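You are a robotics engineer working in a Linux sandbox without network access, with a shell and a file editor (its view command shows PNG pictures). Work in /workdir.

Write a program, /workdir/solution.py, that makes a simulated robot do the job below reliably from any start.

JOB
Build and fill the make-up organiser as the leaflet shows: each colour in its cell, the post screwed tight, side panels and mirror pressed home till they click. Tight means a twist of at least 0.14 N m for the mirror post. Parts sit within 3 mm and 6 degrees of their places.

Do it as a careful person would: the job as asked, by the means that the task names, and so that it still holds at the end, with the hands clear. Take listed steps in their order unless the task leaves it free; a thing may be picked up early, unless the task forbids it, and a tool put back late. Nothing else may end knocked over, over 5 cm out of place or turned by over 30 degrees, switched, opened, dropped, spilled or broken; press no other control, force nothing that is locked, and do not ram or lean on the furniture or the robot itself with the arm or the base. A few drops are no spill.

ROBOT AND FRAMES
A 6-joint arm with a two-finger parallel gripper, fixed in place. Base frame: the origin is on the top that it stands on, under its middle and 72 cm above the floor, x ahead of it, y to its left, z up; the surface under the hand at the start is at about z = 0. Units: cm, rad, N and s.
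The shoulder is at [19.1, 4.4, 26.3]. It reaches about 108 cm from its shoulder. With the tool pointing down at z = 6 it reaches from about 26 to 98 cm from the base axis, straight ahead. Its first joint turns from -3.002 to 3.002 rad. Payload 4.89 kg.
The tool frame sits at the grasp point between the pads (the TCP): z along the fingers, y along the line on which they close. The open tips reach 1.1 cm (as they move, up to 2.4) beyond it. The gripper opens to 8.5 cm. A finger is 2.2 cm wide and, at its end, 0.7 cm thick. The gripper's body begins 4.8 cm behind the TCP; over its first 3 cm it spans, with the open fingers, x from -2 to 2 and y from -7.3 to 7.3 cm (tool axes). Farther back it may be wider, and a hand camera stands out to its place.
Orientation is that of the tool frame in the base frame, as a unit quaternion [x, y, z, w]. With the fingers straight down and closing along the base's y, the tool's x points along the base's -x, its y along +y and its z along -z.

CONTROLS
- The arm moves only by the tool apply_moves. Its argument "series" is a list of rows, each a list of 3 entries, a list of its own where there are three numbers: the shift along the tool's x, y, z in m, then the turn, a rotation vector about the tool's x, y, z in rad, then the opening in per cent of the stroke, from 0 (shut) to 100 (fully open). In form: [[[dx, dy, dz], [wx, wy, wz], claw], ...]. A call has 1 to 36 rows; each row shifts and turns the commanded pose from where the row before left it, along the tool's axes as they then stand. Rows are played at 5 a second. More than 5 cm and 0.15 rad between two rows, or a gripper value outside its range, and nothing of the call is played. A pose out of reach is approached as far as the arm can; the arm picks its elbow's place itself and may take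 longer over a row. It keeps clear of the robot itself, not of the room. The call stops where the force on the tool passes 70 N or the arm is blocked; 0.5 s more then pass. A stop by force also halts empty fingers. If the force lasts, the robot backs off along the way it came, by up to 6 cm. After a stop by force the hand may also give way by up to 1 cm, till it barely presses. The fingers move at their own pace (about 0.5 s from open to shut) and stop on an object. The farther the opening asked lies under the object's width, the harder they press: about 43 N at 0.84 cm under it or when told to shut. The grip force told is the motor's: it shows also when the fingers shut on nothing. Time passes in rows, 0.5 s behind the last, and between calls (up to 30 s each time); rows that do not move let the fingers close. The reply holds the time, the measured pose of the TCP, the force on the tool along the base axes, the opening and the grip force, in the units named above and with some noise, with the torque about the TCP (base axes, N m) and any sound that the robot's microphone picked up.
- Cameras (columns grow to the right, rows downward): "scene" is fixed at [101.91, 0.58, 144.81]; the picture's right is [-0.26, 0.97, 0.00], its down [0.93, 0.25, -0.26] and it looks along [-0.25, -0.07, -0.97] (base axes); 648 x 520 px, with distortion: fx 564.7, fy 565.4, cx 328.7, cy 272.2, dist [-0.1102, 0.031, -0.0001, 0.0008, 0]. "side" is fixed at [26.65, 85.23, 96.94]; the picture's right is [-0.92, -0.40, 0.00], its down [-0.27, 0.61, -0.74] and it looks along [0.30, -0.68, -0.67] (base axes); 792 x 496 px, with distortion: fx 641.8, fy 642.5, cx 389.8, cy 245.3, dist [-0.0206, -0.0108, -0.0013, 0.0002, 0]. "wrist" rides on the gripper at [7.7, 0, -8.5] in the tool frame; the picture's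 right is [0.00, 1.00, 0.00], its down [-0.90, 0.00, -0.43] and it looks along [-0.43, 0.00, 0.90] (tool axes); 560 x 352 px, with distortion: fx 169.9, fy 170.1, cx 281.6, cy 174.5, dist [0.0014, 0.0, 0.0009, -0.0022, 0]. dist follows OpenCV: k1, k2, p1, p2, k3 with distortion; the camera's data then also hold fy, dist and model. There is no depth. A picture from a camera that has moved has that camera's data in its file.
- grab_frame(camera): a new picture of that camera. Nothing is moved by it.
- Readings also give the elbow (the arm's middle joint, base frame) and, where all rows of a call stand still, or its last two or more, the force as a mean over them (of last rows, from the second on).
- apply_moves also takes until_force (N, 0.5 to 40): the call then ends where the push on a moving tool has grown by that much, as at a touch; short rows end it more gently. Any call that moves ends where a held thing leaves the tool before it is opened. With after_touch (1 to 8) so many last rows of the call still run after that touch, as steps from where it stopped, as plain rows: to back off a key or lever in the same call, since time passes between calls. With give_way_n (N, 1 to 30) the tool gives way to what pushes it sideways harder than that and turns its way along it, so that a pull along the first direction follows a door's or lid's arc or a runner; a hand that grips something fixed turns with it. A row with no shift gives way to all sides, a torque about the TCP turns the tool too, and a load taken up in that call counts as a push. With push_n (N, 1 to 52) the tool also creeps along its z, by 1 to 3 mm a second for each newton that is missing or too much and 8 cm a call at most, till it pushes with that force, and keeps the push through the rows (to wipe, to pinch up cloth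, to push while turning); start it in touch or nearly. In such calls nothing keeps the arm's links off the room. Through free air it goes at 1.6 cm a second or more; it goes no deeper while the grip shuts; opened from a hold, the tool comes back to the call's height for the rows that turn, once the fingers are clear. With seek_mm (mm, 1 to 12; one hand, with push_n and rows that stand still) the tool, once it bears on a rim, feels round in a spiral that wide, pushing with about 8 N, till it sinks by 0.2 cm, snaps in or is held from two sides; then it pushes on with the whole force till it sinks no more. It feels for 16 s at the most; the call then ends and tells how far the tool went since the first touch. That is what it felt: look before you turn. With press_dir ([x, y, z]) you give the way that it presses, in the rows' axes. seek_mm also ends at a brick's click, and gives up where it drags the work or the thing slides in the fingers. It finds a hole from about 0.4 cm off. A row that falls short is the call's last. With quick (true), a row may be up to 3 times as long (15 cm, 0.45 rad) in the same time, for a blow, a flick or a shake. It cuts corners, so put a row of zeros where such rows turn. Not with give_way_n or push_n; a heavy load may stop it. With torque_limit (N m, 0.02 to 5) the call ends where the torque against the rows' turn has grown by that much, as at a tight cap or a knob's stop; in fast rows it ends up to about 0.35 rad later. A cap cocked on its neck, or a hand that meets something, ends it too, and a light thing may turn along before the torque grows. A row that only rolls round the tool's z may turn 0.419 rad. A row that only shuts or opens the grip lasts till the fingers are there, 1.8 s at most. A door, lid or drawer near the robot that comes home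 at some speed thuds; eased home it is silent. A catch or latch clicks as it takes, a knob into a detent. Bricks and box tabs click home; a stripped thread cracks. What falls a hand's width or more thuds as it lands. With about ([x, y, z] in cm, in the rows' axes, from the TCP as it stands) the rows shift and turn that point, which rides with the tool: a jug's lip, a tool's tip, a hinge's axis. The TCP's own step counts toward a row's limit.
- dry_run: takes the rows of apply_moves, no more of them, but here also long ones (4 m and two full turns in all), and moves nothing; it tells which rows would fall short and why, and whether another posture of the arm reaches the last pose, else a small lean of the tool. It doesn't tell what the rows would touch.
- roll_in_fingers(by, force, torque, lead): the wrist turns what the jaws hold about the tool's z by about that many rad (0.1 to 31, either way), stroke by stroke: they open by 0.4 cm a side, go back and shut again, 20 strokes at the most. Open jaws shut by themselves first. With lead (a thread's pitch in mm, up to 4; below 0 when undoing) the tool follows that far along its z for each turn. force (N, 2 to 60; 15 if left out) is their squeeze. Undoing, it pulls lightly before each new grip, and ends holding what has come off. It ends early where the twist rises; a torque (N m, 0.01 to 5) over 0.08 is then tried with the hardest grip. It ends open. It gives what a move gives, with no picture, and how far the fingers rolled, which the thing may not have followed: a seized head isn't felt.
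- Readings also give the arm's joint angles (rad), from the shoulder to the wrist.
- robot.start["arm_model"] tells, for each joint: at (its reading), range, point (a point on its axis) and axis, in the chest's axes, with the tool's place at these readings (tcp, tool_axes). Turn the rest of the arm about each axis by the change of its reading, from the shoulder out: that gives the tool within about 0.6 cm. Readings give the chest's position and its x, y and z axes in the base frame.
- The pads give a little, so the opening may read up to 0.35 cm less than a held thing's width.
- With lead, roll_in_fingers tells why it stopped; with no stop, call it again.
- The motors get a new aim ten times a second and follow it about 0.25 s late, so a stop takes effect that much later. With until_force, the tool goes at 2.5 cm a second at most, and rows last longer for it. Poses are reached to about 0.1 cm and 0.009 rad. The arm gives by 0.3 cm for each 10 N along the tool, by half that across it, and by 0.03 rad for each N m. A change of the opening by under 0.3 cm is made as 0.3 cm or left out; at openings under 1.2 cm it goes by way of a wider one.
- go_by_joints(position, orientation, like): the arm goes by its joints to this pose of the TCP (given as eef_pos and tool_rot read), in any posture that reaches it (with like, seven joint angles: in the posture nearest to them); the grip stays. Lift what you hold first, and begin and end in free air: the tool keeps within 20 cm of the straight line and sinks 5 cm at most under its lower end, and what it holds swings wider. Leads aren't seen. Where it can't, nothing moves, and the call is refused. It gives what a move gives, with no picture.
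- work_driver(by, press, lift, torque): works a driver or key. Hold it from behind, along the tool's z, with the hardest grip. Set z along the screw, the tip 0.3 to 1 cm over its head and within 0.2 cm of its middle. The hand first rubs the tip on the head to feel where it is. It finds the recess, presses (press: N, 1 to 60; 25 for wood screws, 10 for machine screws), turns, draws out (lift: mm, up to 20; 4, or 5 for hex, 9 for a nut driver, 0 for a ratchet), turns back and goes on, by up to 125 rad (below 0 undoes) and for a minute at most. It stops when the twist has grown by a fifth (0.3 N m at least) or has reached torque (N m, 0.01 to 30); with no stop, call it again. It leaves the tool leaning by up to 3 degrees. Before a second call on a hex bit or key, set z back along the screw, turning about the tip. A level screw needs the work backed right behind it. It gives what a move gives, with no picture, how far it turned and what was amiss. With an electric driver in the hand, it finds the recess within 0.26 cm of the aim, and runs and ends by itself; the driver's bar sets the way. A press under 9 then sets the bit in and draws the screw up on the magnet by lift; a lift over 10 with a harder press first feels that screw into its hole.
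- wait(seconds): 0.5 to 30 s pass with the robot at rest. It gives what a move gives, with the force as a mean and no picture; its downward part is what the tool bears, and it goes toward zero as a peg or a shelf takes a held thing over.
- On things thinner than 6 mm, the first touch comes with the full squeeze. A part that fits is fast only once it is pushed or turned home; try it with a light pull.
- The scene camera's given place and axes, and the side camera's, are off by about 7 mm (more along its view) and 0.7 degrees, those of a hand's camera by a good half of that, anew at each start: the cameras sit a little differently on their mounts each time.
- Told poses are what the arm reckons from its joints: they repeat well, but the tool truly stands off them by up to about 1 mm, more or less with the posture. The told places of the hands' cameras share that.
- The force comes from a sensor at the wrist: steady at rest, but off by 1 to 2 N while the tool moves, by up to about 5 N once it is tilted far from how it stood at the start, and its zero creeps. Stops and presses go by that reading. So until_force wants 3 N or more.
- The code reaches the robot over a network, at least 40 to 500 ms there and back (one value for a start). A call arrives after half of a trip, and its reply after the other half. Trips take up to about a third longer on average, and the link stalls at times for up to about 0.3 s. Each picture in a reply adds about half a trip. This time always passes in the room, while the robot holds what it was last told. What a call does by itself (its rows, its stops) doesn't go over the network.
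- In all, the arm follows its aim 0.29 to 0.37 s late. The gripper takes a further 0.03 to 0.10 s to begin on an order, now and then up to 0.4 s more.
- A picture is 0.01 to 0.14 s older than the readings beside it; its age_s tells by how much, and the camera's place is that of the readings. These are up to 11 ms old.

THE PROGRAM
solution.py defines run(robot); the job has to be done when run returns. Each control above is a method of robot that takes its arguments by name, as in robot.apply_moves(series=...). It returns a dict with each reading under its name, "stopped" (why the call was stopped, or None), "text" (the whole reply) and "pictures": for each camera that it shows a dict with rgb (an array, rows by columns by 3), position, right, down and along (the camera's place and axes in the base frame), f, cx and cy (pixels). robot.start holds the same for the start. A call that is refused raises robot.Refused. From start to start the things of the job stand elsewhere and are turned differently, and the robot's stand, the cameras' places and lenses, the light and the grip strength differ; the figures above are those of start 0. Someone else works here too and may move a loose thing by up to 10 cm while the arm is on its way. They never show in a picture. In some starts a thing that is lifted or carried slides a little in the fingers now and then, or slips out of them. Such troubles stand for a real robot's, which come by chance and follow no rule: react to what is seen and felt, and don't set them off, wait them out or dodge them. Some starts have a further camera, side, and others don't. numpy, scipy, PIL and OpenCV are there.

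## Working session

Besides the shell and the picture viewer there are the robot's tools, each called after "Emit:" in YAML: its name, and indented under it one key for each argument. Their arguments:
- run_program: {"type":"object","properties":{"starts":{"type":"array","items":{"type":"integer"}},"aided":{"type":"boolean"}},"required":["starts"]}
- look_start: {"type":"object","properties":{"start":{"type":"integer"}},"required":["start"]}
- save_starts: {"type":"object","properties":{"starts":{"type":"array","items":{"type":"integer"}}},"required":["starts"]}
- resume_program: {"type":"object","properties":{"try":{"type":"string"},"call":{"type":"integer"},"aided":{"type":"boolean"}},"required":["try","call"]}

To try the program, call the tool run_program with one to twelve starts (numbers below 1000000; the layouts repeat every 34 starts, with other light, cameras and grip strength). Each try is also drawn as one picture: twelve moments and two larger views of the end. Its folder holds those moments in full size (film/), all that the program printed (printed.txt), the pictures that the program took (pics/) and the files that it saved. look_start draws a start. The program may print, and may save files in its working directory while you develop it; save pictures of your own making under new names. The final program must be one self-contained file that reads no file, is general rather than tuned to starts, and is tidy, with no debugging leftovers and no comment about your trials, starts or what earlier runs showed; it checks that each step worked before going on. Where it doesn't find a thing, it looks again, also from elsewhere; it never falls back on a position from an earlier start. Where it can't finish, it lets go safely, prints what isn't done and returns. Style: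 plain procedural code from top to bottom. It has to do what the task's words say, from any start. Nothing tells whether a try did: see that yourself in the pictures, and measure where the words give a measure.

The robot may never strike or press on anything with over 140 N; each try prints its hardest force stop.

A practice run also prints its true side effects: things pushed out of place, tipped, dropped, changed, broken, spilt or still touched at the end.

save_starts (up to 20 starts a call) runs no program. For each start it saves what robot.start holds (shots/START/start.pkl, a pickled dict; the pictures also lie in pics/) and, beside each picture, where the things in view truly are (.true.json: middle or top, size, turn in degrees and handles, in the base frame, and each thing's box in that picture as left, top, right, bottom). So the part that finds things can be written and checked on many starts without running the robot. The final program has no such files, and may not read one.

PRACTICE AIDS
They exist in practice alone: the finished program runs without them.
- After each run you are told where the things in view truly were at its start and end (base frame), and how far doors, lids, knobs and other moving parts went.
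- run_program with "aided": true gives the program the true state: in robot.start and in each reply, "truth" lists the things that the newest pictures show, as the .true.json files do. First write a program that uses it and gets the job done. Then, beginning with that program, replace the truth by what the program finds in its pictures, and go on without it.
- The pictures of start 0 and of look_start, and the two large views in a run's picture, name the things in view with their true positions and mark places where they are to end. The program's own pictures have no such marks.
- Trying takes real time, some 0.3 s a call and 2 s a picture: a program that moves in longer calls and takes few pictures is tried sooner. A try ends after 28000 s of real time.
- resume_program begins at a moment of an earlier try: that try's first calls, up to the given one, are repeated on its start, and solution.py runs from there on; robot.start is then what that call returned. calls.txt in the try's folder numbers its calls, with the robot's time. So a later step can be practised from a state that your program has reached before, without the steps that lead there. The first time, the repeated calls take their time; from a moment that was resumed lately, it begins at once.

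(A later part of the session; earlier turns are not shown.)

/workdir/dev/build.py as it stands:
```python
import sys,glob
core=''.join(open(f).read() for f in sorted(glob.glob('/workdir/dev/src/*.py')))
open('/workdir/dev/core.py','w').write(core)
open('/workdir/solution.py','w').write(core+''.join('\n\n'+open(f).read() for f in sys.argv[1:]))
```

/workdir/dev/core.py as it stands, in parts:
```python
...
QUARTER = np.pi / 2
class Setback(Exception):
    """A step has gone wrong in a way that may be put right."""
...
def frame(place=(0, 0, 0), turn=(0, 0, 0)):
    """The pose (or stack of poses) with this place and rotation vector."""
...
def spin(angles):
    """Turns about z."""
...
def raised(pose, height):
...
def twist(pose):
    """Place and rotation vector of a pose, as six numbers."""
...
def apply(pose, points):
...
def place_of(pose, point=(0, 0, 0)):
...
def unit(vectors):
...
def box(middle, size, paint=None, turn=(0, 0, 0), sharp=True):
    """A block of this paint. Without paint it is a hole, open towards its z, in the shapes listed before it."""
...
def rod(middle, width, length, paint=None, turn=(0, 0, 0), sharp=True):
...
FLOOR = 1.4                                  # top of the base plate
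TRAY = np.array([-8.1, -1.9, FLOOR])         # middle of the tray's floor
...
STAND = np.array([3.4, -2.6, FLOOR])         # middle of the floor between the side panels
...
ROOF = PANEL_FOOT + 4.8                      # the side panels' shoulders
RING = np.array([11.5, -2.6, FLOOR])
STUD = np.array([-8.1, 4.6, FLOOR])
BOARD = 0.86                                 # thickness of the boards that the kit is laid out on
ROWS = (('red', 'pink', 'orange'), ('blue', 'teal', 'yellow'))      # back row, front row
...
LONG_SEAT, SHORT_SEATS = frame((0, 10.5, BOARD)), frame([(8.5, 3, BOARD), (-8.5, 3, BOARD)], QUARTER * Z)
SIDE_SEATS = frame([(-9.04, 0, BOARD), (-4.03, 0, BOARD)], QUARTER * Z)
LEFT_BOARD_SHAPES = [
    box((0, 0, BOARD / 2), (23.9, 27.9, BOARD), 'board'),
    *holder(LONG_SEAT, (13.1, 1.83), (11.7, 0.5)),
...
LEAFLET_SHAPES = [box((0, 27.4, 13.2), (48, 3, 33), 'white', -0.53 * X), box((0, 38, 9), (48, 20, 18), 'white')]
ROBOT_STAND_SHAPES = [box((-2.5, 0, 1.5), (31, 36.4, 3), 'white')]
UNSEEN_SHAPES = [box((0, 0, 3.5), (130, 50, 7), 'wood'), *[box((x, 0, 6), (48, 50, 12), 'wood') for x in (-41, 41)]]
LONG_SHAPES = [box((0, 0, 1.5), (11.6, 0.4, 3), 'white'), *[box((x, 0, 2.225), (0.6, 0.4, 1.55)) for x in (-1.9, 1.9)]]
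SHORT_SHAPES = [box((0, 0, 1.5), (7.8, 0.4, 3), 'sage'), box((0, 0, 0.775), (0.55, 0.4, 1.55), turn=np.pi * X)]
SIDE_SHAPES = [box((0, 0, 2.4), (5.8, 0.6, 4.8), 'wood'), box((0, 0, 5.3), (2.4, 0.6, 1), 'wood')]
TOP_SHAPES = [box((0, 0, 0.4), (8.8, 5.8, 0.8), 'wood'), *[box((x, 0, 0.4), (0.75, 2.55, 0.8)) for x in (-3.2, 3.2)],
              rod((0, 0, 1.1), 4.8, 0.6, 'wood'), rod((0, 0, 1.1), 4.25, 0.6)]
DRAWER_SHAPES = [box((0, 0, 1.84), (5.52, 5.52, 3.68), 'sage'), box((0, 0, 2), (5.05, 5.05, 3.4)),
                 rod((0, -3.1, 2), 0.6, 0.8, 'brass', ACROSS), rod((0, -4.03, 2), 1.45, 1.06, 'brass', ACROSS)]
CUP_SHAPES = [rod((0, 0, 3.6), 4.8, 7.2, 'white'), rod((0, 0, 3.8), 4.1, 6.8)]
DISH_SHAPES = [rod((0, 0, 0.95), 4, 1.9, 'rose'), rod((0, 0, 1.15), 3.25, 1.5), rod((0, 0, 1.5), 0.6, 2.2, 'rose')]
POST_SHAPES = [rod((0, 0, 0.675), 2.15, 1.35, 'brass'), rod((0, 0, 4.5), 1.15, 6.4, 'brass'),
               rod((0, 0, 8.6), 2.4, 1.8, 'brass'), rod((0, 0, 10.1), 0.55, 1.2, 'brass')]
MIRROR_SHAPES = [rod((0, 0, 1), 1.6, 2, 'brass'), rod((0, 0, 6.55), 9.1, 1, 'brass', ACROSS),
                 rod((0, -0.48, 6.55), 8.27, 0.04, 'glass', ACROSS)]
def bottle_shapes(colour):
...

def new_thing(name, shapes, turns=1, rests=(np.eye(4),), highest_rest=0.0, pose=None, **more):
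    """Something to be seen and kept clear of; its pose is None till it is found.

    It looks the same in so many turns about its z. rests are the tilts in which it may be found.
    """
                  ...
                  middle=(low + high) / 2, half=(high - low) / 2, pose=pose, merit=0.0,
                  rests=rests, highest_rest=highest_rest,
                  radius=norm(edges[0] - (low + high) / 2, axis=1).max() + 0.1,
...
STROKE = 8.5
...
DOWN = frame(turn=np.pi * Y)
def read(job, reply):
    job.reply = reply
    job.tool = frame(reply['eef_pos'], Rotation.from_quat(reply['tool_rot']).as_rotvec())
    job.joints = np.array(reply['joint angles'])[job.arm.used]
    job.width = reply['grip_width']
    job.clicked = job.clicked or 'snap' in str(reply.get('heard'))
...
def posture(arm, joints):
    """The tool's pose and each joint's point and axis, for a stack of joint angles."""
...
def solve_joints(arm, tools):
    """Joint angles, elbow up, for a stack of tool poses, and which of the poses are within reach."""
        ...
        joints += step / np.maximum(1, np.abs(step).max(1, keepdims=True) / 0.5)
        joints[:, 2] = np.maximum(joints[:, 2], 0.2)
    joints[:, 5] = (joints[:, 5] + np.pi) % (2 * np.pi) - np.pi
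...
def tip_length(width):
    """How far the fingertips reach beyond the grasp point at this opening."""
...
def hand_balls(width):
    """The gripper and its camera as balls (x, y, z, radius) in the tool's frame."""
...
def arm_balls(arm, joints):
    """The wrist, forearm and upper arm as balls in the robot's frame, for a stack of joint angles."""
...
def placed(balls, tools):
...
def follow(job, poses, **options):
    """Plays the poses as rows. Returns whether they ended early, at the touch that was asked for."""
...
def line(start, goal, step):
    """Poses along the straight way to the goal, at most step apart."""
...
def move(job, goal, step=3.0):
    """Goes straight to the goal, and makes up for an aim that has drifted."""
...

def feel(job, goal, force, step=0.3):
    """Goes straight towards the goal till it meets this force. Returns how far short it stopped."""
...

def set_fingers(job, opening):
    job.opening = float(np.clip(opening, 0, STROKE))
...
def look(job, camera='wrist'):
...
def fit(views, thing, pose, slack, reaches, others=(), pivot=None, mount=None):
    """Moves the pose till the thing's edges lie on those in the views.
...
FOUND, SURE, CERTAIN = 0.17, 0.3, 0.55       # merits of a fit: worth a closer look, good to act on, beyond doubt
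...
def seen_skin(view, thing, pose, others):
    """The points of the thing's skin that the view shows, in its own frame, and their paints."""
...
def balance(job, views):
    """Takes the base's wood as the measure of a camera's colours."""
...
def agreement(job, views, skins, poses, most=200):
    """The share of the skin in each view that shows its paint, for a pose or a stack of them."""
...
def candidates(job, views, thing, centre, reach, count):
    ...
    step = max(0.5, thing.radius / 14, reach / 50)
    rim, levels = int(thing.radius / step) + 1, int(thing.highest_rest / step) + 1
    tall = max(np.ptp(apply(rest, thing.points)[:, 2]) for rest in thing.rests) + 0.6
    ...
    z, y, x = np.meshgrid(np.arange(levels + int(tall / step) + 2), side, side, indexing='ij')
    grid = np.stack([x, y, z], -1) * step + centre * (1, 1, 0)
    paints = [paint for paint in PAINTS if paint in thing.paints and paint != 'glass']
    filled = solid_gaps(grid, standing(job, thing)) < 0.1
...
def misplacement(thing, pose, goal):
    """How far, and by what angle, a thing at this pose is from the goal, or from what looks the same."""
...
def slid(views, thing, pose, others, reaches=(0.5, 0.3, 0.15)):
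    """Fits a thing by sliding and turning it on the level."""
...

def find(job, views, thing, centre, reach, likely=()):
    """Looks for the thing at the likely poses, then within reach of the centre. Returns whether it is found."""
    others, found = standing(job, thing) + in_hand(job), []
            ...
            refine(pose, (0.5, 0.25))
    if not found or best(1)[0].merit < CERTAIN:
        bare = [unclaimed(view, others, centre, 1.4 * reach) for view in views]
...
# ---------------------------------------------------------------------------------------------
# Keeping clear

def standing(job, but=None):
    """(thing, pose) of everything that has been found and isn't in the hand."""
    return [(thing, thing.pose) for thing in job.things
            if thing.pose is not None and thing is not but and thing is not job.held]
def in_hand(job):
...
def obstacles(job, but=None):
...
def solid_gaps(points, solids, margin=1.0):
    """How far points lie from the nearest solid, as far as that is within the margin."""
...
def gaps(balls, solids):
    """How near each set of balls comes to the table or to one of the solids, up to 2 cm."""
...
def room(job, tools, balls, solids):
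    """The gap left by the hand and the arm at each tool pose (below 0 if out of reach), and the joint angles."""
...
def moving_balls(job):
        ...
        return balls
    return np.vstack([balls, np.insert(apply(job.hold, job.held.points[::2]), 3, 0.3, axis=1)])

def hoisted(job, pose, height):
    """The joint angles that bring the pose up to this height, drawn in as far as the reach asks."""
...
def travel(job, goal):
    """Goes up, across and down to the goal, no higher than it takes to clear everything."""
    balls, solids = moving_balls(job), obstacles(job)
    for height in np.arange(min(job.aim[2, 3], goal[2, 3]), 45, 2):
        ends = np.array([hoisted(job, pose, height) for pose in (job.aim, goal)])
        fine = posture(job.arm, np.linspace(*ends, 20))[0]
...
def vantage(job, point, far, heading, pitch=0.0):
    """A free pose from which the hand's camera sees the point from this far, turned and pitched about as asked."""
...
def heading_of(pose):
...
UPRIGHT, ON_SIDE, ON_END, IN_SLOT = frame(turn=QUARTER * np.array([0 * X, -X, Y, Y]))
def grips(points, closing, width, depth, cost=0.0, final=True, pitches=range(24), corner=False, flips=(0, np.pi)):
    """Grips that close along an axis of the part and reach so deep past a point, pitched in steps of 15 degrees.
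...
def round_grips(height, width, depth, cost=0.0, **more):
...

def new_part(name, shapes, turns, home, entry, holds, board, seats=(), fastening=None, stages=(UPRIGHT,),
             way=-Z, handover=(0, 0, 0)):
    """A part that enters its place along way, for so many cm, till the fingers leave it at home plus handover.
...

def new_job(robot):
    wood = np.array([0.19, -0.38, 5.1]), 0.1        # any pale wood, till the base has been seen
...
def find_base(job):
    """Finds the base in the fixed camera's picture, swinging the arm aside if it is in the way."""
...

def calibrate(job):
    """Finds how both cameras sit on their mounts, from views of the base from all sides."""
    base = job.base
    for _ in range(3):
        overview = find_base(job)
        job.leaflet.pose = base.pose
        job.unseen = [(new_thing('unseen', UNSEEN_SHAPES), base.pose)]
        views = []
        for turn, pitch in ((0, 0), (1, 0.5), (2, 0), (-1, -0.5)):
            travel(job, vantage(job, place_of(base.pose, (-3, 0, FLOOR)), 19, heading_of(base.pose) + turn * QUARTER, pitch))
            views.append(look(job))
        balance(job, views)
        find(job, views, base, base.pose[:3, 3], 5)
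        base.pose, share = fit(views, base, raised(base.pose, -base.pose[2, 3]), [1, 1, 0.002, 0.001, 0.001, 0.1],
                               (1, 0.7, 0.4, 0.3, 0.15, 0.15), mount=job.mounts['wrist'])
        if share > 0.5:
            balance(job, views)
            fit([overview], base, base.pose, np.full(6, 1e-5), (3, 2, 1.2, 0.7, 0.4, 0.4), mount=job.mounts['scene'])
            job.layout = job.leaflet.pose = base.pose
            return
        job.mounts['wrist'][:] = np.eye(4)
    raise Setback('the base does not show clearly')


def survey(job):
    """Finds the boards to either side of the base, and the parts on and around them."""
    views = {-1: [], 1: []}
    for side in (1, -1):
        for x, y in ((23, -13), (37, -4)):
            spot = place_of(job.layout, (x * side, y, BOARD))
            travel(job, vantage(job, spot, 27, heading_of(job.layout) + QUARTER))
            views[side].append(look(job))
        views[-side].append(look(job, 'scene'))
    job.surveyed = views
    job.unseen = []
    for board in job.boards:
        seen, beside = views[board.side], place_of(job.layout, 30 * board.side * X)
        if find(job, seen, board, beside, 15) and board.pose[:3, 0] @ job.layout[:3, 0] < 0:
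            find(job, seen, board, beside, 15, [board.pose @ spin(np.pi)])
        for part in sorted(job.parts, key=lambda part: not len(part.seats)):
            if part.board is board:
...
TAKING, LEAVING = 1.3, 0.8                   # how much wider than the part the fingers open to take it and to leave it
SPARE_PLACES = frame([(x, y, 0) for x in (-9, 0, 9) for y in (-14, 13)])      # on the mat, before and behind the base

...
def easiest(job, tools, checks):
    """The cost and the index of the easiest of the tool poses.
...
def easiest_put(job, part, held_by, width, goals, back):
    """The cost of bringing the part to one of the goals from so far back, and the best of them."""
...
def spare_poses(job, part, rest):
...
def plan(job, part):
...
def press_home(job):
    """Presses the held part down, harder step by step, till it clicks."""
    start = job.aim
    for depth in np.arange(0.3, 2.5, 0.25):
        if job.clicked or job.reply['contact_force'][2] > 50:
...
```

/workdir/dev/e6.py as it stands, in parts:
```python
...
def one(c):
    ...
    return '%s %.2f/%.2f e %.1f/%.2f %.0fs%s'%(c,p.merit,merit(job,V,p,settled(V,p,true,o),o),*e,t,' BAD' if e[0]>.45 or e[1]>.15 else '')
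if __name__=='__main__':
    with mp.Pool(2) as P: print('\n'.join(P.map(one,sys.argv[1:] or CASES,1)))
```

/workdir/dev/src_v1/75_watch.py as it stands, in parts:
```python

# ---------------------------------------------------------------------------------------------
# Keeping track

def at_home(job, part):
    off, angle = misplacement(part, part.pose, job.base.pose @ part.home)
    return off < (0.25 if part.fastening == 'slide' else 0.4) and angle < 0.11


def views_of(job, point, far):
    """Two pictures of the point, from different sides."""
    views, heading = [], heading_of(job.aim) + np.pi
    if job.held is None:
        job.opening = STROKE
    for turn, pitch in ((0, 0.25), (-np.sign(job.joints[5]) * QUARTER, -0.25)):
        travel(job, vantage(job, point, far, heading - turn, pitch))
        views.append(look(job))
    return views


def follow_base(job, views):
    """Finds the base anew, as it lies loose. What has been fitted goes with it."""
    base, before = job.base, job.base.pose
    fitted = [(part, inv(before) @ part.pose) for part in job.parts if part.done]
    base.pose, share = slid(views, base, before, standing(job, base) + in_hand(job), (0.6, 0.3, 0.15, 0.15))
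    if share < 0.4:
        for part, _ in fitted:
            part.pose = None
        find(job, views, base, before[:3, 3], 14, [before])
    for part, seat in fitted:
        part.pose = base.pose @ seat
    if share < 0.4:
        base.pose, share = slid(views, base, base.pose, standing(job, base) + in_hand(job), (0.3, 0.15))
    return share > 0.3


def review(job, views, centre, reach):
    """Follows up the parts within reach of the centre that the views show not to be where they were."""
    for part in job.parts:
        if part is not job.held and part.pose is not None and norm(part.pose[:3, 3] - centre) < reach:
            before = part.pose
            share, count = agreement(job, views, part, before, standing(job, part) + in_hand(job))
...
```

View /tmp/a.png

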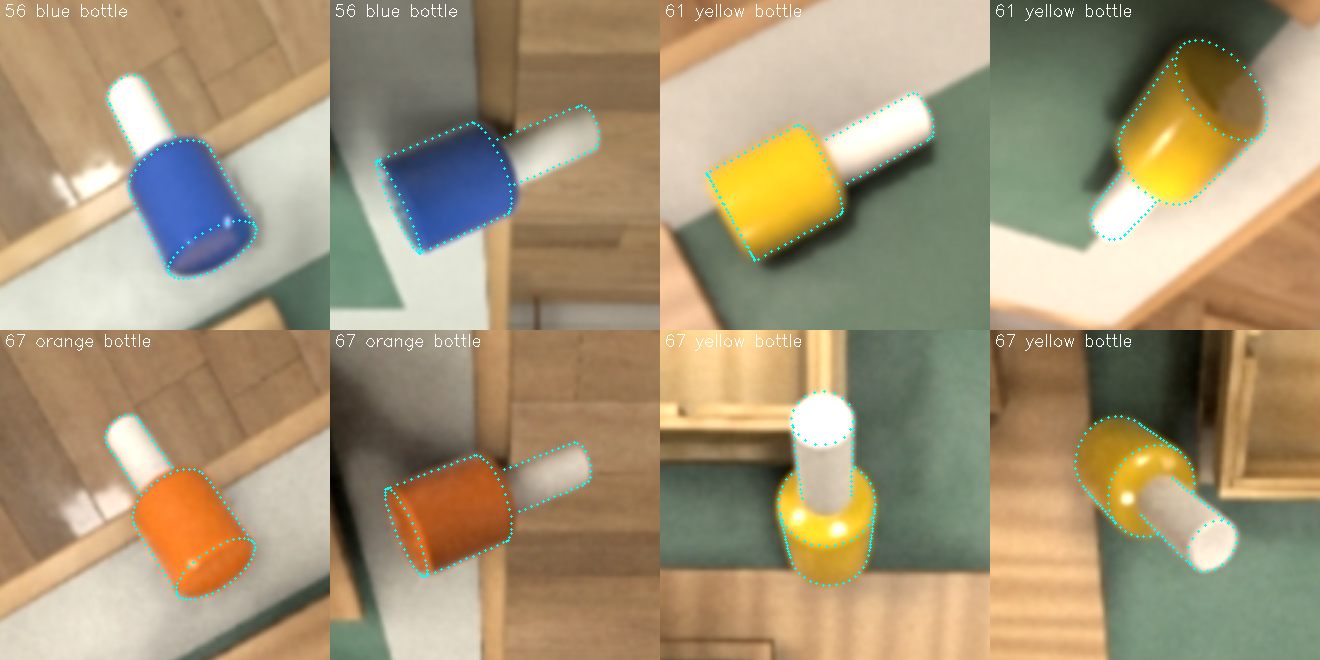

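```bash
cd /workdir/dev; cat > ed1.py <<'E'
from sub import *
sub(20,"ROBOT_STAND_SHAPES = [box((-2.5, 0, 1.5), (31, 36.4, 3), 'white')]",
"""ROBOT_STAND_SHAPES = [box((0, -5.8, 5.5), (30.5, 34.4, 11), 'white'), rod((6, 0, 12), 10, 24, 'white'),
                      rod((-9.5, -17.5, 50), 7, 100, 'white')]""")
sub(20,"SIDE_SEATS = frame([(-9.04, 0, BOARD), (-4.03, 0, BOARD)], QUARTER * Z)\n",
"SIDE_SEATS = frame([(-9.04, 0, BOARD), (-4.03, 0, BOARD)], QUARTER * Z)\nPOST_SEAT, MIRROR_SEAT = frame([(-8.55, 10, BOARD), (5, 9.95, BOARD)])\n")
sub(20,"rests=(np.eye(4),), highest_rest=0.0, pose=None","rests=(np.eye(4),), heights=(0, 0), pose=None")
sub(20,"rests are the tilts in which it may be found.","rests are the tilts in which it may be found,\n    heights the range in which its lowest point may lie.")
sub(20,"highest_rest=highest_rest","heights=heights")
sub(30,"np.maximum(joints[:, 2], 0.2)","np.maximum(joints[:, 2], 0.1)")
cut(30,"def feel(","def set_fingers",'''def force(job):
    return np.array(job.reply['contact_force'])


def feel(job, goal, limit, step=0.3):
    """Goes straight towards the goal till it meets this force, and stays in touch. Returns how far short it is."""
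    way, free = unit((goal - job.aim)[:3, 3]), force(job)
    if follow(job, [job.aim, *line(job.aim, goal, step)], until_force=limit):
        job.aim = frame(((job.tool - goal)[:3, 3] @ way) * way) @ goal
        for _ in range(5):
            if (free - force(job)) @ way > 0.4 * limit or (goal - job.aim)[:3, 3] @ way < 0.05:
                break
            follow(job, [frame(0.15 * way) @ job.aim] * 2)
    return (goal - job.tool)[:3, 3] @ way


''')
sub(45,"int(thing.highest_rest / step) + 1","int(np.ptp(thing.heights) / step) + 1")
sub(45,"* step + centre * (1, 1, 0)\n","* step + (*centre[:2], thing.heights[0])\n")
sub(45,"def find(job, views, thing, centre, reach, likely=()):\n    \"\"\"Looks for the thing at the likely poses, then within reach of the centre. Returns whether it is found.\"\"\"",
'''def find(job, views, thing, centre, reach, likely=(), enough=CERTAIN):
    """Looks for the thing at the likely poses and, if their merit isn't enough, within reach of the centre.

    Returns whether it is found.
    """''')
sub(45,"if not found or best(1)[0].merit < CERTAIN:","if not found or best(1)[0].merit < enough:")
sub(50,"3, 0.3, axis=1)])","3, 0.8, axis=1)])")
sub(50,"""    for height in np.arange(min(job.aim[2, 3], goal[2, 3]), 45, 2):
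""","""    empty_and_far = job.held is None and norm((goal - job.aim)[:2, 3]) > 12
    for height in np.arange(max(min(job.aim[2, 3], goal[2, 3]), CRUISE * empty_and_far), 45, 2):
""")
sub(50,"# Keeping clear\n","# Keeping clear\n\nCRUISE = 17                                  # a height at which the empty hand passes over any loose part\n\n")

cut(55,"def new_part(","def new_job",'''def new_part(name, shapes, turns, home, entry, leeway, holds, board, seats=(), fastening=None, stages=(UPRIGHT,),
             way=-Z, handover=(0, 0, 0)):
    """A part that enters its place along way, for so many cm, till the fingers leave it at home plus handover.

    Stopping less than leeway short of that, it is surely in. stages are the rests in which it can be set down.
    """
    rests = [frame(turn=k * np.pi / 6 * X) for k in (range(7) if turns > 1 else range(-5, 7))]
    rests += [] if turns > 2 else [ON_END, inv(ON_END)][:3 - turns]
    return new_thing(name, shapes, turns, rests, (-1, 7), home=home, entry=entry, leeway=leeway, grips=holds,
                     board=board, seats=seats, way=way, handover=handover, fastening=fastening, stages=stages,
                     known=False, done=False)


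def leaflet_steps(left, right):
    """The parts in the order in which the leaflet has them fitted."""
    parts = [new_part('long divider', LONG_SHAPES, 2, frame(TRAY), 2.2, 1.6,
                      grips([(0, 0, 2.2)], 'y', 0.4, 0.8) + grips([(3.8, 0, 2.2)], 'y', 0.4, 0.8, 0.3)
                      + grips([(0, 0, 1.5), (3.8, 0, 1.5)], 'z', 3, 0.1, final=False, corner=True),
                      left, [LONG_SEAT], stages=(UPRIGHT, IN_SLOT))]
    for x, name in ((-1.9, 'left'), (1.9, 'right')):
        parts.append(new_part(f'{name} short divider', SHORT_SHAPES, 2, frame(TRAY + x * X, QUARTER * Z), 3, 1.6,
                              grips([(1.9, 0, 2.2)], 'y', 0.4, 0.8) + grips([(1.9, 0, 2.6)], 'y', 0.4, 0.5, 0.4)
                              + grips([(1.2, 0, 1.5), (2.6, 0, 1.5)], 'z', 3, 0.1, final=False, corner=True),
                              left, SHORT_SEATS, stages=(UPRIGHT, IN_SLOT)))
    for x, name in ((-3.2, 'left'), (3.2, 'right')):
        parts.append(new_part(f'{name} side panel', SIDE_SHAPES, 2, frame(STAND + (x, 0, -0.8), QUARTER * Z), 0.8, 0.45,
                              grips([(0, 0, 4.4)], 'y', 0.6, 1)
                              + grips([(0, 0, 2.4), (0, 0, 3.6)], 'x', 5.8, 0.15, final=False, corner=True),
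                              right, SIDE_SEATS, fastening='click'))
    parts.append(new_part('top panel', TOP_SHAPES, 2, frame(STAND + (ROOF - FLOOR) * Z), 1, 0.6,
                          grips([(0, 0, 0.4)], 'y', 5.8, 0.25) + grips([(2, 0, 0.4)], 'y', 5.8, 0.25, 0.3)
                          + grips([(0, 0, 0.4), (2.5, 0, 0.4)], 'y', 5.8, 0.2, 0.3, corner=True),
                          right, stages=(UPRIGHT, ON_END)))
    parts.append(new_part('drawer', DRAWER_SHAPES, 1, frame(STAND), 2.9, 0.6,
                          grips([(0, -1.7, 2.2)], 'x', 5.6, 0.9)
                          + grips([(0, 0, 2.2), (0, 1.5, 2.2)], 'x', 5.6, 0.7, final=False)
                          + grips([(-1.9, 0, 2.2), (1.9, 0, 2.2)], 'y', 5.6, 0.6, final=False),
                          right, fastening='slide', stages=(UPRIGHT, ON_SIDE), way=Y, handover=(0, -2.8, 0.13)))
    for y, row in zip((1.9, -1.9), ROWS):
        for x, colour in zip((-3.8, 0, 3.8), row):
            parts.append(new_part(f'{colour} bottle', bottle_shapes(colour), 24, frame(TRAY + (x, y, 0)), 3, 1.6,
                                  round_grips(6, 1.5, 1.1) + round_grips(4.9, 1.5, 0.6, 0.3)
                                  + round_grips(1.9, 3.06, 0.7, 0.3, final=False)
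                                  + round_grips(0.8, 3.06, 0.5, 0.6, final=False),
                                  left, stages=(UPRIGHT, ON_SIDE)))
    parts.append(new_part('brush cup', CUP_SHAPES, 24, frame(RING), 0.6, 0.3,
                          round_grips(5.8, 4.8, 1.2) + round_grips(3.6, 4.8, 0.9, 0.2),
                          right, stages=(UPRIGHT, ON_SIDE)))
    parts.append(new_part('ring dish', DISH_SHAPES, 24, frame(STAND + (ROOF + 0.8 - FLOOR) * Z), 0.6, 0.3,
                          round_grips(1.4, 4, 0.6) + round_grips(1.4, 4, 0.3, 0.3), right, stages=(UPRIGHT, ON_SIDE)))
    parts.append(new_part('mirror post', POST_SHAPES, 24, frame(STUD), 1.15, 0.75,
                          round_grips(8.6, 2.4, 0.9, pitches=[0]) + round_grips(8.6, 2.4, 0.5, final=False)
                          + round_grips(5.5, 1.15, 0.4, final=False), right, [POST_SEAT], fastening='screw'))
    parts.append(new_part('mirror', MIRROR_SHAPES, 1, frame(STUD + 9.5 * Z), 1.2, 0.75,
                          grips([(0, 0, 9.2)], 'y', 1, 1) + grips([(0, 0, 0.8)], 'x', 1.6, 0.5, 0.3),
                          right, [MIRROR_SEAT], fastening='click'))
    return parts


''')

cut(60,"def calibrate(",None,'''def calibrate(job):
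    """Finds how both cameras sit on their mounts, from views of the base from all sides while it stays in place."""
    base = job.base
    find_base(job)
    job.layout = job.leaflet.pose = sighted = base.pose
    job.unseen, aside = [(new_thing('unseen', UNSEEN_SHAPES), job.layout)], job.aim
    for _ in range(4):
        before, views = sighted, []
        for turn, pitch in ((0, 0), (1, 0.5), (2, 0), (-1, -0.5)):
            travel(job, vantage(job, place_of(before, (-3, 0, FLOOR)), 19, heading_of(before) + turn * QUARTER, pitch))
            views.append(look(job))
        travel(job, aside)
        overview, sighted = find_base(job), base.pose
        if np.any(misplacement(base, sighted, before) > (0.4, 0.02)):
            continue
        balance(job, views)
        find(job, views, base, sighted[:3, 3], 5)
        base.pose, share = fit(views, base, raised(base.pose, -base.pose[2, 3]), [1, 1, 0.002, 0.001, 0.001, 0.1],
                               (1, 0.7, 0.4, 0.3, 0.15, 0.15), mount=job.mounts['wrist'])
        if share > 0.5:
            balance(job, views)
            fit([overview], base, base.pose, np.full(6, 1e-5), (3, 2, 1.2, 0.7, 0.4, 0.4), mount=job.mounts['scene'])
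            job.layout = job.leaflet.pose = base.pose @ inv(sighted) @ job.layout
            return
        job.mounts['wrist'][:] = np.eye(4)
    raise Setback('the base does not show clearly')


def find_board(job, views, board):
    """Finds a board beside the base, turned the same way as that."""
    beside = place_of(job.layout, 30 * board.side * X)
    if find(job, views, board, beside, 15) and board.pose[:3, 0] @ job.layout[:3, 0] < 0:
        find(job, views, board, beside, 15, [board.pose @ spin(np.pi)], FOUND)


def spot(job, views, part, centre, reach, enough=CERTAIN):
    """Looks for the part. It counts as known if it shows clearly, or shows again where it was."""
    before = part.pose
    likely = [] if part.board.pose is None else [part.board.pose @ seat for seat in part.seats]
    likely += [job.base.pose @ part.home] + ([] if before is None else [before])
    find(job, views, part, centre, reach, [pose for pose in likely if norm((pose[:3, 3] - centre)[:2]) < reach], enough)
    again = before is not None and np.all(misplacement(part, part.pose, before) < (0.8, 0.15))
    part.known = part.merit > (FOUND if again else SURE)
    return part.known


def survey(job):
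    """Finds the boards to either side of the base, and the parts on and around them."""
    views = {-1: [], 1: []}
    for side in (1, -1):
        for x, y in ((23, -13), (37, -4)):
            point = place_of(job.layout, (x * side, y, BOARD))
            travel(job, vantage(job, point, 27, heading_of(job.layout) + QUARTER))
            views[side].append(look(job))
        views[-side].append(look(job, 'scene'))
    job.unseen = []
    for board in job.boards:
        find_board(job, views[board.side], board)
        for part in sorted(job.parts, key=lambda part: not len(part.seats)):
            if part.board is board:
                spot(job, views[board.side], part, place_of(job.layout, 30 * board.side * X), 26)
''')
sub(70,"for y in (-14, 13)])","for y in (-12.5, 13)])")
open('/workdir/dev/src/75_watch.py','w').write('''

# ---------------------------------------------------------------------------------------------
# Keeping track

def at_home(job, part):
    off, angle = misplacement(part, part.pose, job.base.pose @ part.home)
    return off < (0.25 if part.fastening == 'slide' else 0.42) and angle < 0.1


def views_of(job, point, far):
    """Two pictures of the point, from different sides."""
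    views, heading = [], heading_of(job.aim) + np.pi
    if job.held is None:
        job.opening = STROKE
    for turn, pitch in ((0, 0.25), (-np.sign(job.joints[5]) * QUARTER, -0.25)):
        travel(job, vantage(job, point, far, heading - turn, pitch))
        views.append(look(job))
    return views


def follow_base(job, views):
    """Finds the base anew, as it lies loose; what has been fitted goes with it. Returns whether it shows."""
    base, before = job.base, job.base.pose
    fitted = [(part, inv(before) @ part.pose) for part in job.parts if part.done]

    def lay(pose):
        base.pose = pose
        for part, seat in fitted:
            part.pose = pose @ seat

    pose, share = slid(views, base, before, standing(job, base) + in_hand(job), (0.6, 0.3, 0.15, 0.15))
    if share < 0.4:
        for part, _ in fitted:
            part.pose = None
        find(job, views, base, before[:3, 3], 14, [before])
        lay(base.pose)
        pose, share = slid(views, base, base.pose, standing(job, base) + in_hand(job), (0.3, 0.15))
    lay(pose if share > 0.3 else before)
    return share > 0.3


def missing(job, views, part):
    """Whether the views show something else where the part should be."""
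    skins = [seen_skin(view, part, part.pose, standing(job, part) + in_hand(job)) for view in views]
    return sum(len(points) for points, _ in skins) > 40 and agreement(job, views, skins, part.pose) < 0.2


def review(job, views, parts):
    """Follows up those of the parts that the views show not to be where they were."""
    for part in parts:
        if part.pose is not None and missing(job, views, part):
            before = part.pose
            if not spot(job, views, part, before[:3, 3], 12) or part.merit < SURE:
                part.pose = before
            part.done = part.done and at_home(job, part)


def look_around(job, views, part, centre):
    """Brings the base and the loose parts near the centre up to date, before the part is looked for there."""
    if solid_gaps(centre[None], [(job.base, job.base.pose)], 10)[0] < 10:
        follow_base(job, views)
    review(job, views, [other for other in job.parts if other is not part and not other.done
                        and other.pose is not None and norm(other.pose[:3, 3] - centre) < 16])


def locate(job, part):
    """Looks for the part where it was, then ever farther about, and lastly from close by."""
    sides = [part.board.side, 0, -part.board.side]
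    places = [(place_of(job.layout, (30 * side, y, 0)), 30, 24) for side in sides for y in (-12, 6)]
    if part.pose is not None:
        last = place_of(part.pose, part.middle) * (1, 1, 0) + 2 * Z
        places = [(last, 17, 8), (last, 27, 20)] + places
    for point, far, reach in places:
        views = views_of(job, point, far)
        look_around(job, views, part, point)
        if part.board.pose is None:
            find_board(job, views, part.board)
        spot(job, views, part, point, reach)
        if part.merit > FOUND and (far > 20 or not part.known):
            point = place_of(part.pose, part.middle)
            spot(job, views_of(job, point, 17), part, point, 6)
        if part.known:
            return
    raise Setback('it is nowhere to be seen')


def lookouts(job, tool):
    """Two free poses to look from with open fingers: straight behind the tool pose, and beside that."""
    for back in range(6, 20, 2):
        tools = tool @ frame([(0, 0, -back), (0, 6, -back), (0, -6, -back)])
        gap = room(job, tools, hand_balls(STROKE), obstacles(job))[0]
        if gap[0] > 0.5 and gap[1:].max() > 0.5:
            return tools[0], tools[1 + gap[1:].argmax()]
    raise Setback('there is no place to look from')
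''')
open('/workdir/dev/src/80_handle.py','w').write('''

# ---------------------------------------------------------------------------------------------
# Taking, fitting and leaving a part

NUDGES = np.array([(0, 0), (0.13, 0), (-0.13, 0), (0, 0.13), (0, -0.13), (0, 0)])      # across the way in
BEYOND = 0.15                                # how far past its place a part is aimed, so that it surely gets there
TIGHT = 0.2                                  # the twist for the post, in N m


def take(job, part, choice):
    """Looks at the part from behind the chosen grip and takes it, unless it turns out to lie otherwise."""
    behind, beside = lookouts(job, choice.pose @ choice.grip.pose)
    job.opening, part.pose = STROKE, choice.pose
    travel(job, beside)
    views = [look(job)]
    move(job, behind)
    views.append(look(job))
    centre = place_of(part.pose, part.middle)
    look_around(job, views, part, centre)
    if not spot(job, views, part, centre, 6) or missing(job, views[1:], part):
        raise Setback('it does not show where it was')
    if np.any(misplacement(part, part.pose, choice.pose) > (1.5, 0.3)):
        return None
    choice = plan(job, part)
    goal = choice.pose @ choice.grip.pose
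    job.grip, job.opening = choice.grip, min(choice.grip.width + TAKING, STROKE)
    if norm(twist(inv(behind) @ goal)[3:]) > 0.35:
        travel(job, goal @ frame(-7 * Z))
    move(job, goal @ frame(-5 * Z), 1.5)
    if feel(job, goal, 6) > 0.3:
        job.grip.cost += 0.3
        move(job, job.aim @ frame(-6 * Z), 1)
        raise Setback('the fingers met something on their way')
    miss = twist(inv(job.tool) @ goal)
    set_fingers(job, 0)
    if abs(job.width - job.grip.width) > min(0.45, 0.6 * job.grip.width):
        job.grip.cost += 0.3
        withdraw(job, max(job.width, job.grip.width) + TAKING, 6)
        raise Setback('the fingers did not close on it as they should')
    job.held, job.hold = part, frame(miss[:3] * (1, 0, 1), miss[3:] * Y) @ inv(job.grip.pose)
    job.taken_at, job.clicked = choice.pose, False
    return choice


def withdraw(job, opening, far):
    """Opens the fingers and draws them back."""
    if job.held:
        follow(job, [job.tool])
        job.held.pose, job.held = job.tool @ job.hold, None
    set_fingers(job, opening)
    if far:
        move(job, job.aim @ frame(-far * Z), 1.2)


def set_down(job, goal):
    """Lowers the held part to the goal till it stands, and leaves it there."""
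    travel(job, raised(goal @ inv(job.hold), 2.5))
    feel(job, raised(goal @ inv(job.hold), -0.8), 4, 0.2)
    withdraw(job, job.grip.width + LEAVING, 7)


def put_aside(job):
    """Sets the held part down at a spare place, or else where it was taken."""
    part = job.held
    goals = np.concatenate([spare_poses(job, part, rest) for rest in part.stages])
    cost, goal = easiest_put(job, part, inv(job.hold), job.grip.width, goals, 2 * Z) if len(goals) else (np.inf, None)
    set_down(job, goal if cost < np.inf else job.taken_at)


def press_home(job):
    """Presses the held part down, harder step by step, till it clicks. Returns whether it is fast."""
    start, free = job.aim, force(job)
    for depth in np.arange(0.25, 2.5, 0.25):
        if job.clicked or (force(job) - free)[2] > 45:
            break
        follow(job, [raised(start, -depth)] * 2)
    if not job.clicked:
        follow(job, [raised(start, 0.6)] * 3)
        job.clicked = job.clicked or force(job)[2] < -3.5 - abs(free[2]) / 2
    follow(job, [start])
    return job.clicked


def insert(job, part, goal):
    """Feels the held part into its place, shifting it a little whenever it meets the rim."""
    seat = inv(job.base.pose) @ goal
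    across = np.array([X, Y if part.way[2] else Z])
    near, hover = -part.way * (part.entry + 1.2), -part.way * (part.entry + 2.2)

    def tool_at(shift):
        return job.base.pose @ frame(shift) @ seat @ inv(job.hold)

    def look_at_base():
        if not follow_base(job, [look(job)]) and not follow_base(job, views_of(job, job.base.pose[:3, 3], 30)):
            raise Setback('the base does not show clearly')

    travel(job, tool_at(hover + Z * max(1, 8 - place_of(seat, hover)[2])))
    look_at_base()
    for tries, nudge in enumerate(NUDGES @ across, 1):
        if not nudge.any():
            if tries == 1:
                travel(job, tool_at(hover + Z))
            move(job, tool_at(hover), 1)
            look_at_base()
        move(job, tool_at(nudge + (near if nudge.any() else hover)), 1)
        short = feel(job, tool_at(nudge + BEYOND * part.way), 8 if part.way[2] else 3.5, 0.25) - BEYOND
        in_place, has_slid = short < part.leeway, short > part.entry + 0.4
        if part.fastening == 'click' and (job.clicked or in_place or has_slid or tries == len(NUDGES)):
            in_place = press_home(job)
        if in_place:
            return short
        move(job, frame(job.base.pose[:3, :3] @ (near + short * part.way + has_slid * -part.way)) @ job.aim, 0.5)
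        if has_slid:
            break
    raise Setback('it does not go in')


def screw_tight(job, part):
    """Screws the held post down till it is tight."""
    part.pose, job.held = job.base.pose @ part.home, None
    for _ in range(4):
        read(job, job.robot.roll_in_fingers(by=16, force=20, torque=TIGHT, lead=1))
        job.aim, job.opening = job.tool, job.width
        if 'rose to the torque' in str(job.reply['stopped']):
            return
    withdraw(job, job.grip.width + LEAVING, 7)
    raise Setback('it does not get tight')


def push_shut(job, drawer):
    """Pushes the drawer home by its knob, with the edges of the shut fingers."""
    pushes = frame((0, -5.7, 1.4)) @ spin([QUARTER, -QUARTER])[:, None] @ DOWN @ frame(turn=np.outer([0, 0.2, -0.2], Y))
    pushes = (job.base.pose @ drawer.home @ pushes @ frame(-tip_length(0) * Z)).reshape(-1, 4, 4)
    out = -job.base.pose[:3, 1]
    far = np.clip((drawer.pose - job.base.pose @ drawer.home)[:3, 3] @ out, 0, 4) + 0.8
    cost, best = easiest(job, pushes, [(out * shift, 0, 0, obstacles(job, drawer)) for shift in (0, far)])
    if cost == np.inf:
        raise Setback('there is no room to push it shut')
    job.opening = 0
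    travel(job, frame(out * far + 3 * Z) @ pushes[best])
    if feel(job, frame(out * far) @ pushes[best], 5) < 0.5:
        short = feel(job, frame(-BEYOND * out) @ pushes[best], 4, 0.2)
        drawer.pose = frame(max(0, short - BEYOND) * out) @ job.base.pose @ drawer.home
    move(job, frame(out) @ job.aim, 0.5)
    move(job, raised(job.aim, 1), 1)


def check(job, part, enough):
    """Looks whether the part that the fingers have just left is at home."""
    behind, beside = lookouts(job, job.aim)
    move(job, behind, 1.5)
    set_fingers(job, STROKE)
    views = [look(job)]
    move(job, beside)
    views.append(look(job))
    follow_base(job, views)
    part.pose = job.base.pose @ part.home
    part.done = spot(job, views, part, part.pose[:3, 3], 6, enough) and at_home(job, part)
    if not part.done:
        raise Setback('it does not sit in its place')


# ---------------------------------------------------------------------------------------------
# The job

def entered(job, part):
    """Whether the part stands in its place, if not yet pressed or screwed down."""
    homes = raised(job.base.pose @ part.home, np.arange(0, part.leeway, 0.1))
    return any(np.all(misplacement(part, part.pose, home) < (0.3, 0.11)) for home in homes)


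def advance(job, part):
    """Brings the part one step on: to a better rest, or home."""
    if not part.known:
        locate(job, part)
    off, angle = misplacement(part, part.pose, job.base.pose @ part.home)
    if part.fastening in (None, 'slide') and at_home(job, part):
        part.done = True
        return
    if part.fastening == 'slide' and off < 3.5 and angle < 0.12:
        push_shut(job, part)
        return check(job, part, CERTAIN)
    choice = take(job, part, plan(job, part))
    if not choice:
        return
    if part.fastening in ('click', 'screw') and choice.final and entered(job, part):
        short = feel(job, raised(job.aim, -0.6), 8, 0.2)
        if part.fastening == 'click' and not press_home(job):
            raise Setback('it does not click')
    else:
        move(job, raised(job.aim, 2.5), 0.6)
        if not choice.final:
            return set_down(job, choice.goal)
        short = insert(job, part, choice.goal)
    if part.fastening == 'screw':
        screw_tight(job, part)
    if part.fastening in ('click', 'screw'):
        withdraw(job, job.grip.width + LEAVING, 0)
        part.pose, part.done = job.base.pose @ part.home, True
        return move(job, job.aim @ frame(-6 * Z), 1.2)
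    withdraw(job, job.grip.width + LEAVING, 5 * (part.fastening == 'slide'))
    if part.fastening == 'slide':
        push_shut(job, part)
    check(job, part, FOUND if short < 0.3 and part.fastening is None else CERTAIN)


def clear_hand(job):
    """Sets down what the fingers hold, and lifts them out of the way."""
    if job.held:
        put_aside(job)
    if job.aim[2, 3] < CRUISE:
        move(job, posture(job.arm, hoisted(job, job.aim, CRUISE)[None])[0][0], 2)


def install(job, part):
    """Gets the part home, starting afresh after each setback."""
    upset = False
    for _ in range(10):
        try:
            if upset:
                clear_hand(job)
            advance(job, part)
            upset = False
        except Setback as trouble:
            print(f'{part.name}: {trouble}')
            upset, part.known = True, False
        if part.done:
            return
    raise Setback(f'the {part.name} does not get into its place')


def let_go(job):
    """Ends with the hand empty and clear, as gently as can be."""
    try:
        clear_hand(job)
    except Setback:
        if job.held:
            feel(job, raised(job.aim, -job.aim[2, 3]), 4)
            withdraw(job, job.grip.width + LEAVING, 7)


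def run(robot):
    job = new_job(robot)
    try:
        try:
            calibrate(job)
            survey(job)
            for part in job.parts:
                if not part.known:
                    locate(job, part)
            while not all(part.done for part in job.parts):
                for part in job.parts:
                    if not part.done:
                        install(job, part)
                views = views_of(job, place_of(job.base.pose, FLOOR * Z), 27)
                follow_base(job, views)
                review(job, views, [part for part in job.parts if part.fastening in (None, 'slide')])
        finally:
            let_go(job)
    except (Setback, robot.Refused) as trouble:
        print(f'Cannot go on: {trouble}')
    undone = [part.name for part in job.parts if not part.done]
    print('Not done: ' + ', '.join(undone) if undone else 'The organiser is built and filled.')
''')
E
python ed1.py && python build.py && OMP_NUM_THREADS=1 python e6.py
```

```text
34:survey:drawer 0.44/0.45 e 0.2/0.02 9s
34:survey:brush 0.71/0.71 e 0.2/0.00 3s
34:take:ring 0.52/0.51 e 0.1/0.00 3s
34:locate:mirror 0.50/0.50 e 0.1/0.01 6s
35:survey:mirror 0.55/0.56 e 0.2/0.04 5s
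35:take:brush 0.54/0.54 e 0.0/0.01 4s
35:take:ring 0.57/0.57 e 0.1/0.00 1s
41:survey:drawer 0.40/0.40 e 0.2/0.02 8s
41:take:brush 0.63/0.63 e 0.1/0.02 1s
41:take:ring 0.67/0.66 e 0.1/0.00 1s
41:locate:mirror 0.43/0.42 e 0.2/0.01 6s
56:odd:blue 0.57/0.54 e 0.1/0.01 1s
56:locate:top 0.31/0.39 e 7.8/2.85 4s BAD
60:survey:drawer 0.40/0.40 e 0.1/0.03 9s
60:odd:teal 0.46/0.46 e 0.0/0.03 4s
60:locate:mirror 0.28/0.34 e 1.5/3.14 6s BAD
61:survey:top 0.51/0.42 e 0.1/0.18 7s BAD
61:survey:drawer 0.51/0.51 e 0.2/0.00 9s
66:survey:mirror 0.19/0.51 e 5.9/0.45 8s BAD
67:survey:top 0.41/0.41 e 0.0/0.03 6s
67:odd:orange 0.63/0.63 e 0.2/0.03 1s
67:locate:top 0.50/0.54 e 0.6/0.05 3s BAD
67:take:drawer 0.34/0.34 e 0.1/0.00 6s
```

```bash
cd /workdir/dev; cat > ed2.py <<'E'
from sub import *
sub(30,"""    way, free = unit((goal - job.aim)[:3, 3]), force(job)
""","""    way, job.unloaded = unit((goal - job.aim)[:3, 3]), force(job)
""")
sub(30,"(free - force(job)) @ way","(job.unloaded - force(job)) @ way")
sub(80,"    start, free = job.aim, force(job)\n","    start = job.aim\n")
sub(80,"(force(job) - free)[2] > 45","(force(job) - job.unloaded)[2] > 48")
sub(80,"force(job)[2] < -3.5 - abs(free[2]) / 2","(force(job) - job.unloaded)[2] < -3.5")
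cut(80,"def run(robot)",None,'''def build(job):
    calibrate(job)
    survey(job)
    for part in job.parts:
        if not part.known:
            locate(job, part)
    for _ in range(3):
        for part in job.parts:
            if not part.done:
                install(job, part)
        views = views_of(job, place_of(job.base.pose, FLOOR * Z), 27)
        follow_base(job, views)
        review(job, views, [part for part in job.parts if part.fastening in (None, 'slide')])
        if all(part.done for part in job.parts):
            return


def run(robot):
    job = new_job(robot)
    for step in (build, let_go):
        try:
            step(job)
        except (Setback, robot.Refused) as trouble:
            print(f'Cannot go on: {trouble}')
    undone = [part.name for part in job.parts if not part.done]
    print('Not done: ' + ', '.join(undone) if undone else 'The organiser is built and filled.')
''')
sub(75,"""        if part.known:
            return
    raise Setback('it is nowhere to be seen')""","""        if part.known:
            break
    return part.known""")
sub(80,"""    if not part.known:
        locate(job, part)
    off""","""    if not part.known and not locate(job, part):
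        raise Setback('it is nowhere to be seen')
    off""")
E
python ed2.py; python build.py; cat > kin.py <<'E'
# kinematic dry run of the whole job on labelled poses (no vision, no contact)
from data import *
import multiprocessing as mp, core
class Fake:
    Refused=ValueError
    def __init__(s,job): s.job=job; s.T=job.tool.copy(); s.w=8.5; s.rows=0; s.notes=[]; s.q=job.joints.copy(); s.what=''
    def r(s,**k):
        return dict({'eef_pos':s.T[:3,3],'tool_rot':Rotation.from_matrix(s.T[:3,:3]).as_quat(),'grip_width':s.w,'joint angles':np.insert(s.q,2,0),'text':'','stopped':None,'contact_force':[0,0,0],'heard':'snap' if s.job.held and s.job.held.fastening=='click' else None},**k)
    def apply_moves(s,series,**k):
        job=s.job; P=[]
        for a,b,c in series:
            assert norm(a)<=.05 and norm(b)<=.15 and 0<=c<=100,(a,b,c)
            s.T=s.T@frame(np.array(a)*100,b); s.rows+=1; P.append(s.T)
        P=np.array(P); s.w=max(c*.085,job.grip.width if c==0 and s.taking else 0)
        q,ok=solve_joints(job.arm,P)
        if not ok.all(): s.notes.append('%s UNREACHABLE %d/%d %s'%(s.what,(~ok).sum(),len(ok),q[~ok][0].round(2)))
        if np.abs(np.diff(np.vstack([s.q,q]),axis=0)).max()>0.7: s.notes.append('%s JUMP %s'%(s.what,np.abs(np.diff(np.vstack([s.q,q]),axis=0)).max(0).round(1)))
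        s.q=q[-1]; sol=standing(job,s.part)
        g=gaps(placed(hand_balls(s.w),P),sol).min(); a=gaps(arm_balls(job.arm,q),sol).min()
        h=solid_gaps(apply(P@job.hold,job.held.points),sol).min() if job.held else 1
        if min(g,a)<0 or h<-0.17: s.notes.append('%s HIT hand %.2f arm %.2f held %.2f'%(s.what,g,a,h))
        return s.r()
    def roll_in_fingers(s,**k): s.w+=.8; return s.r(stopped='rose to the torque')
def one(n,edit=None):
    D=labelled(n); job=D.job; F=job.robot=Fake(job); F.part=None; F.taking=True
    if edit: edit(D)
    def spot(job,views,part,*a): part.known=True; part.merit=1; return True
    core.look=lambda *a:None; core.spot=spot; core.follow_base=lambda *a:True; core.missing=lambda *a:False
    core.calibrate=core.survey=lambda job:None
    if not hasattr(core,'plan0'): core.plan0,core.push0=core.plan,core.push_shut
    lean=lambda T: round(np.degrees(np.arccos(np.clip(-T[2,2],-1,1)))); last=[None]
    def plan(job,part):
        F.part=part; F.what=part.name; F.taking=True; c=core.plan0(job,part)
        s='%s %s cost %.2f lean %d/%d at %s'%(part.name,'final' if c.final else 'STAGE',c.cost,lean(c.pose@c.grip.pose),lean(c.goal@c.grip.pose),place_of(c.grip.pose,tip_length(c.grip.width)*Z).round(1))
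        if (c.cost>0.5 or not c.final) and s[:-20]!=last[0] : F.notes.append(s)
        last[0]=s[:-20]; return c
    def push(job,d): F.taking=False; core.push0(job,d)
    core.plan=plan; core.push_shut=push; core.print=lambda s:F.notes.append('>> '+s)
    for p in job.parts: p.known=True
    t=time.time()
    try: core.build(job)
    except Setback as e: F.notes.append('STOP %s'%e)
    out=[]
    for x in F.notes:
        if x not in out: out.append(x)
    return '== %d (%d) rows %d %.0fs\n  '%(n,n%34,F.rows,time.time()-t)+'\n  '.join(out[:25])
if __name__=='__main__':
    with mp.Pool(2) as P: print('\n'.join(P.map(one,[int(x) for x in sys.argv[1:]] or STARTS,1)))
E
OMP_NUM_THREADS=1 python kin.py
```

```text
== 34 (0) rows 1449 14s
  >> teal bottle: there is no way to take it
  STOP the teal bottle does not get into its place
== 35 (1) rows 1770 12s
  brush cup final cost 1.26 lean 44/45 at [0.8 0.  5. ]
  brush cup final cost 1.28 lean 44/45 at [-0.8  0.   5. ]
  mirror HIT hand 2.00 arm 2.00 held -0.27
== 41 (7) rows 1779 13s
  orange bottle final cost 1.67 lean 45/45 at [-0.4  0.   4.5]
  orange bottle final cost 1.64 lean 45/45 at [-0.4  0.   4.5]
  mirror HIT hand 2.00 arm 2.00 held -0.27
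== 46 (12) rows 1071 12s
  >> orange bottle: there is no way to take it
  STOP the orange bottle does not get into its place
== 50 (16) rows 1383 14s
  >> teal bottle: there is no way to take it
  STOP the teal bottle does not get into its place
== 56 (22) rows 1452 10s
  >> blue bottle: there is no way to take it
  STOP the blue bottle does not get into its place
== 60 (26) rows 1269 12s
  top panel final cost 0.59 lean 16/0 at [0.  0.  0.1]
  top panel final cost 0.56 lean 16/0 at [0.  0.  0.1]
  >> teal bottle: there is no way to take it
  STOP the teal bottle does not get into its place
== 61 (27) rows 1314 14s
  >> yellow bottle: there is no way to take it
  STOP the yellow bottle does not get into its place
== 66 (32) rows 1514 15s
  orange bottle final cost 1.57 lean 43/45 at [-0.8  0.   5.2]
  orange bottle final cost 1.54 lean 43/45 at [-0.8  0.   5.2]
  >> yellow bottle: there is no way to take it
  STOP the yellow bottle does not get into its place
== 67 (33) rows 1291 9s
  >> orange bottle: there is no way to take it
  STOP the orange bottle does not get into its place
```

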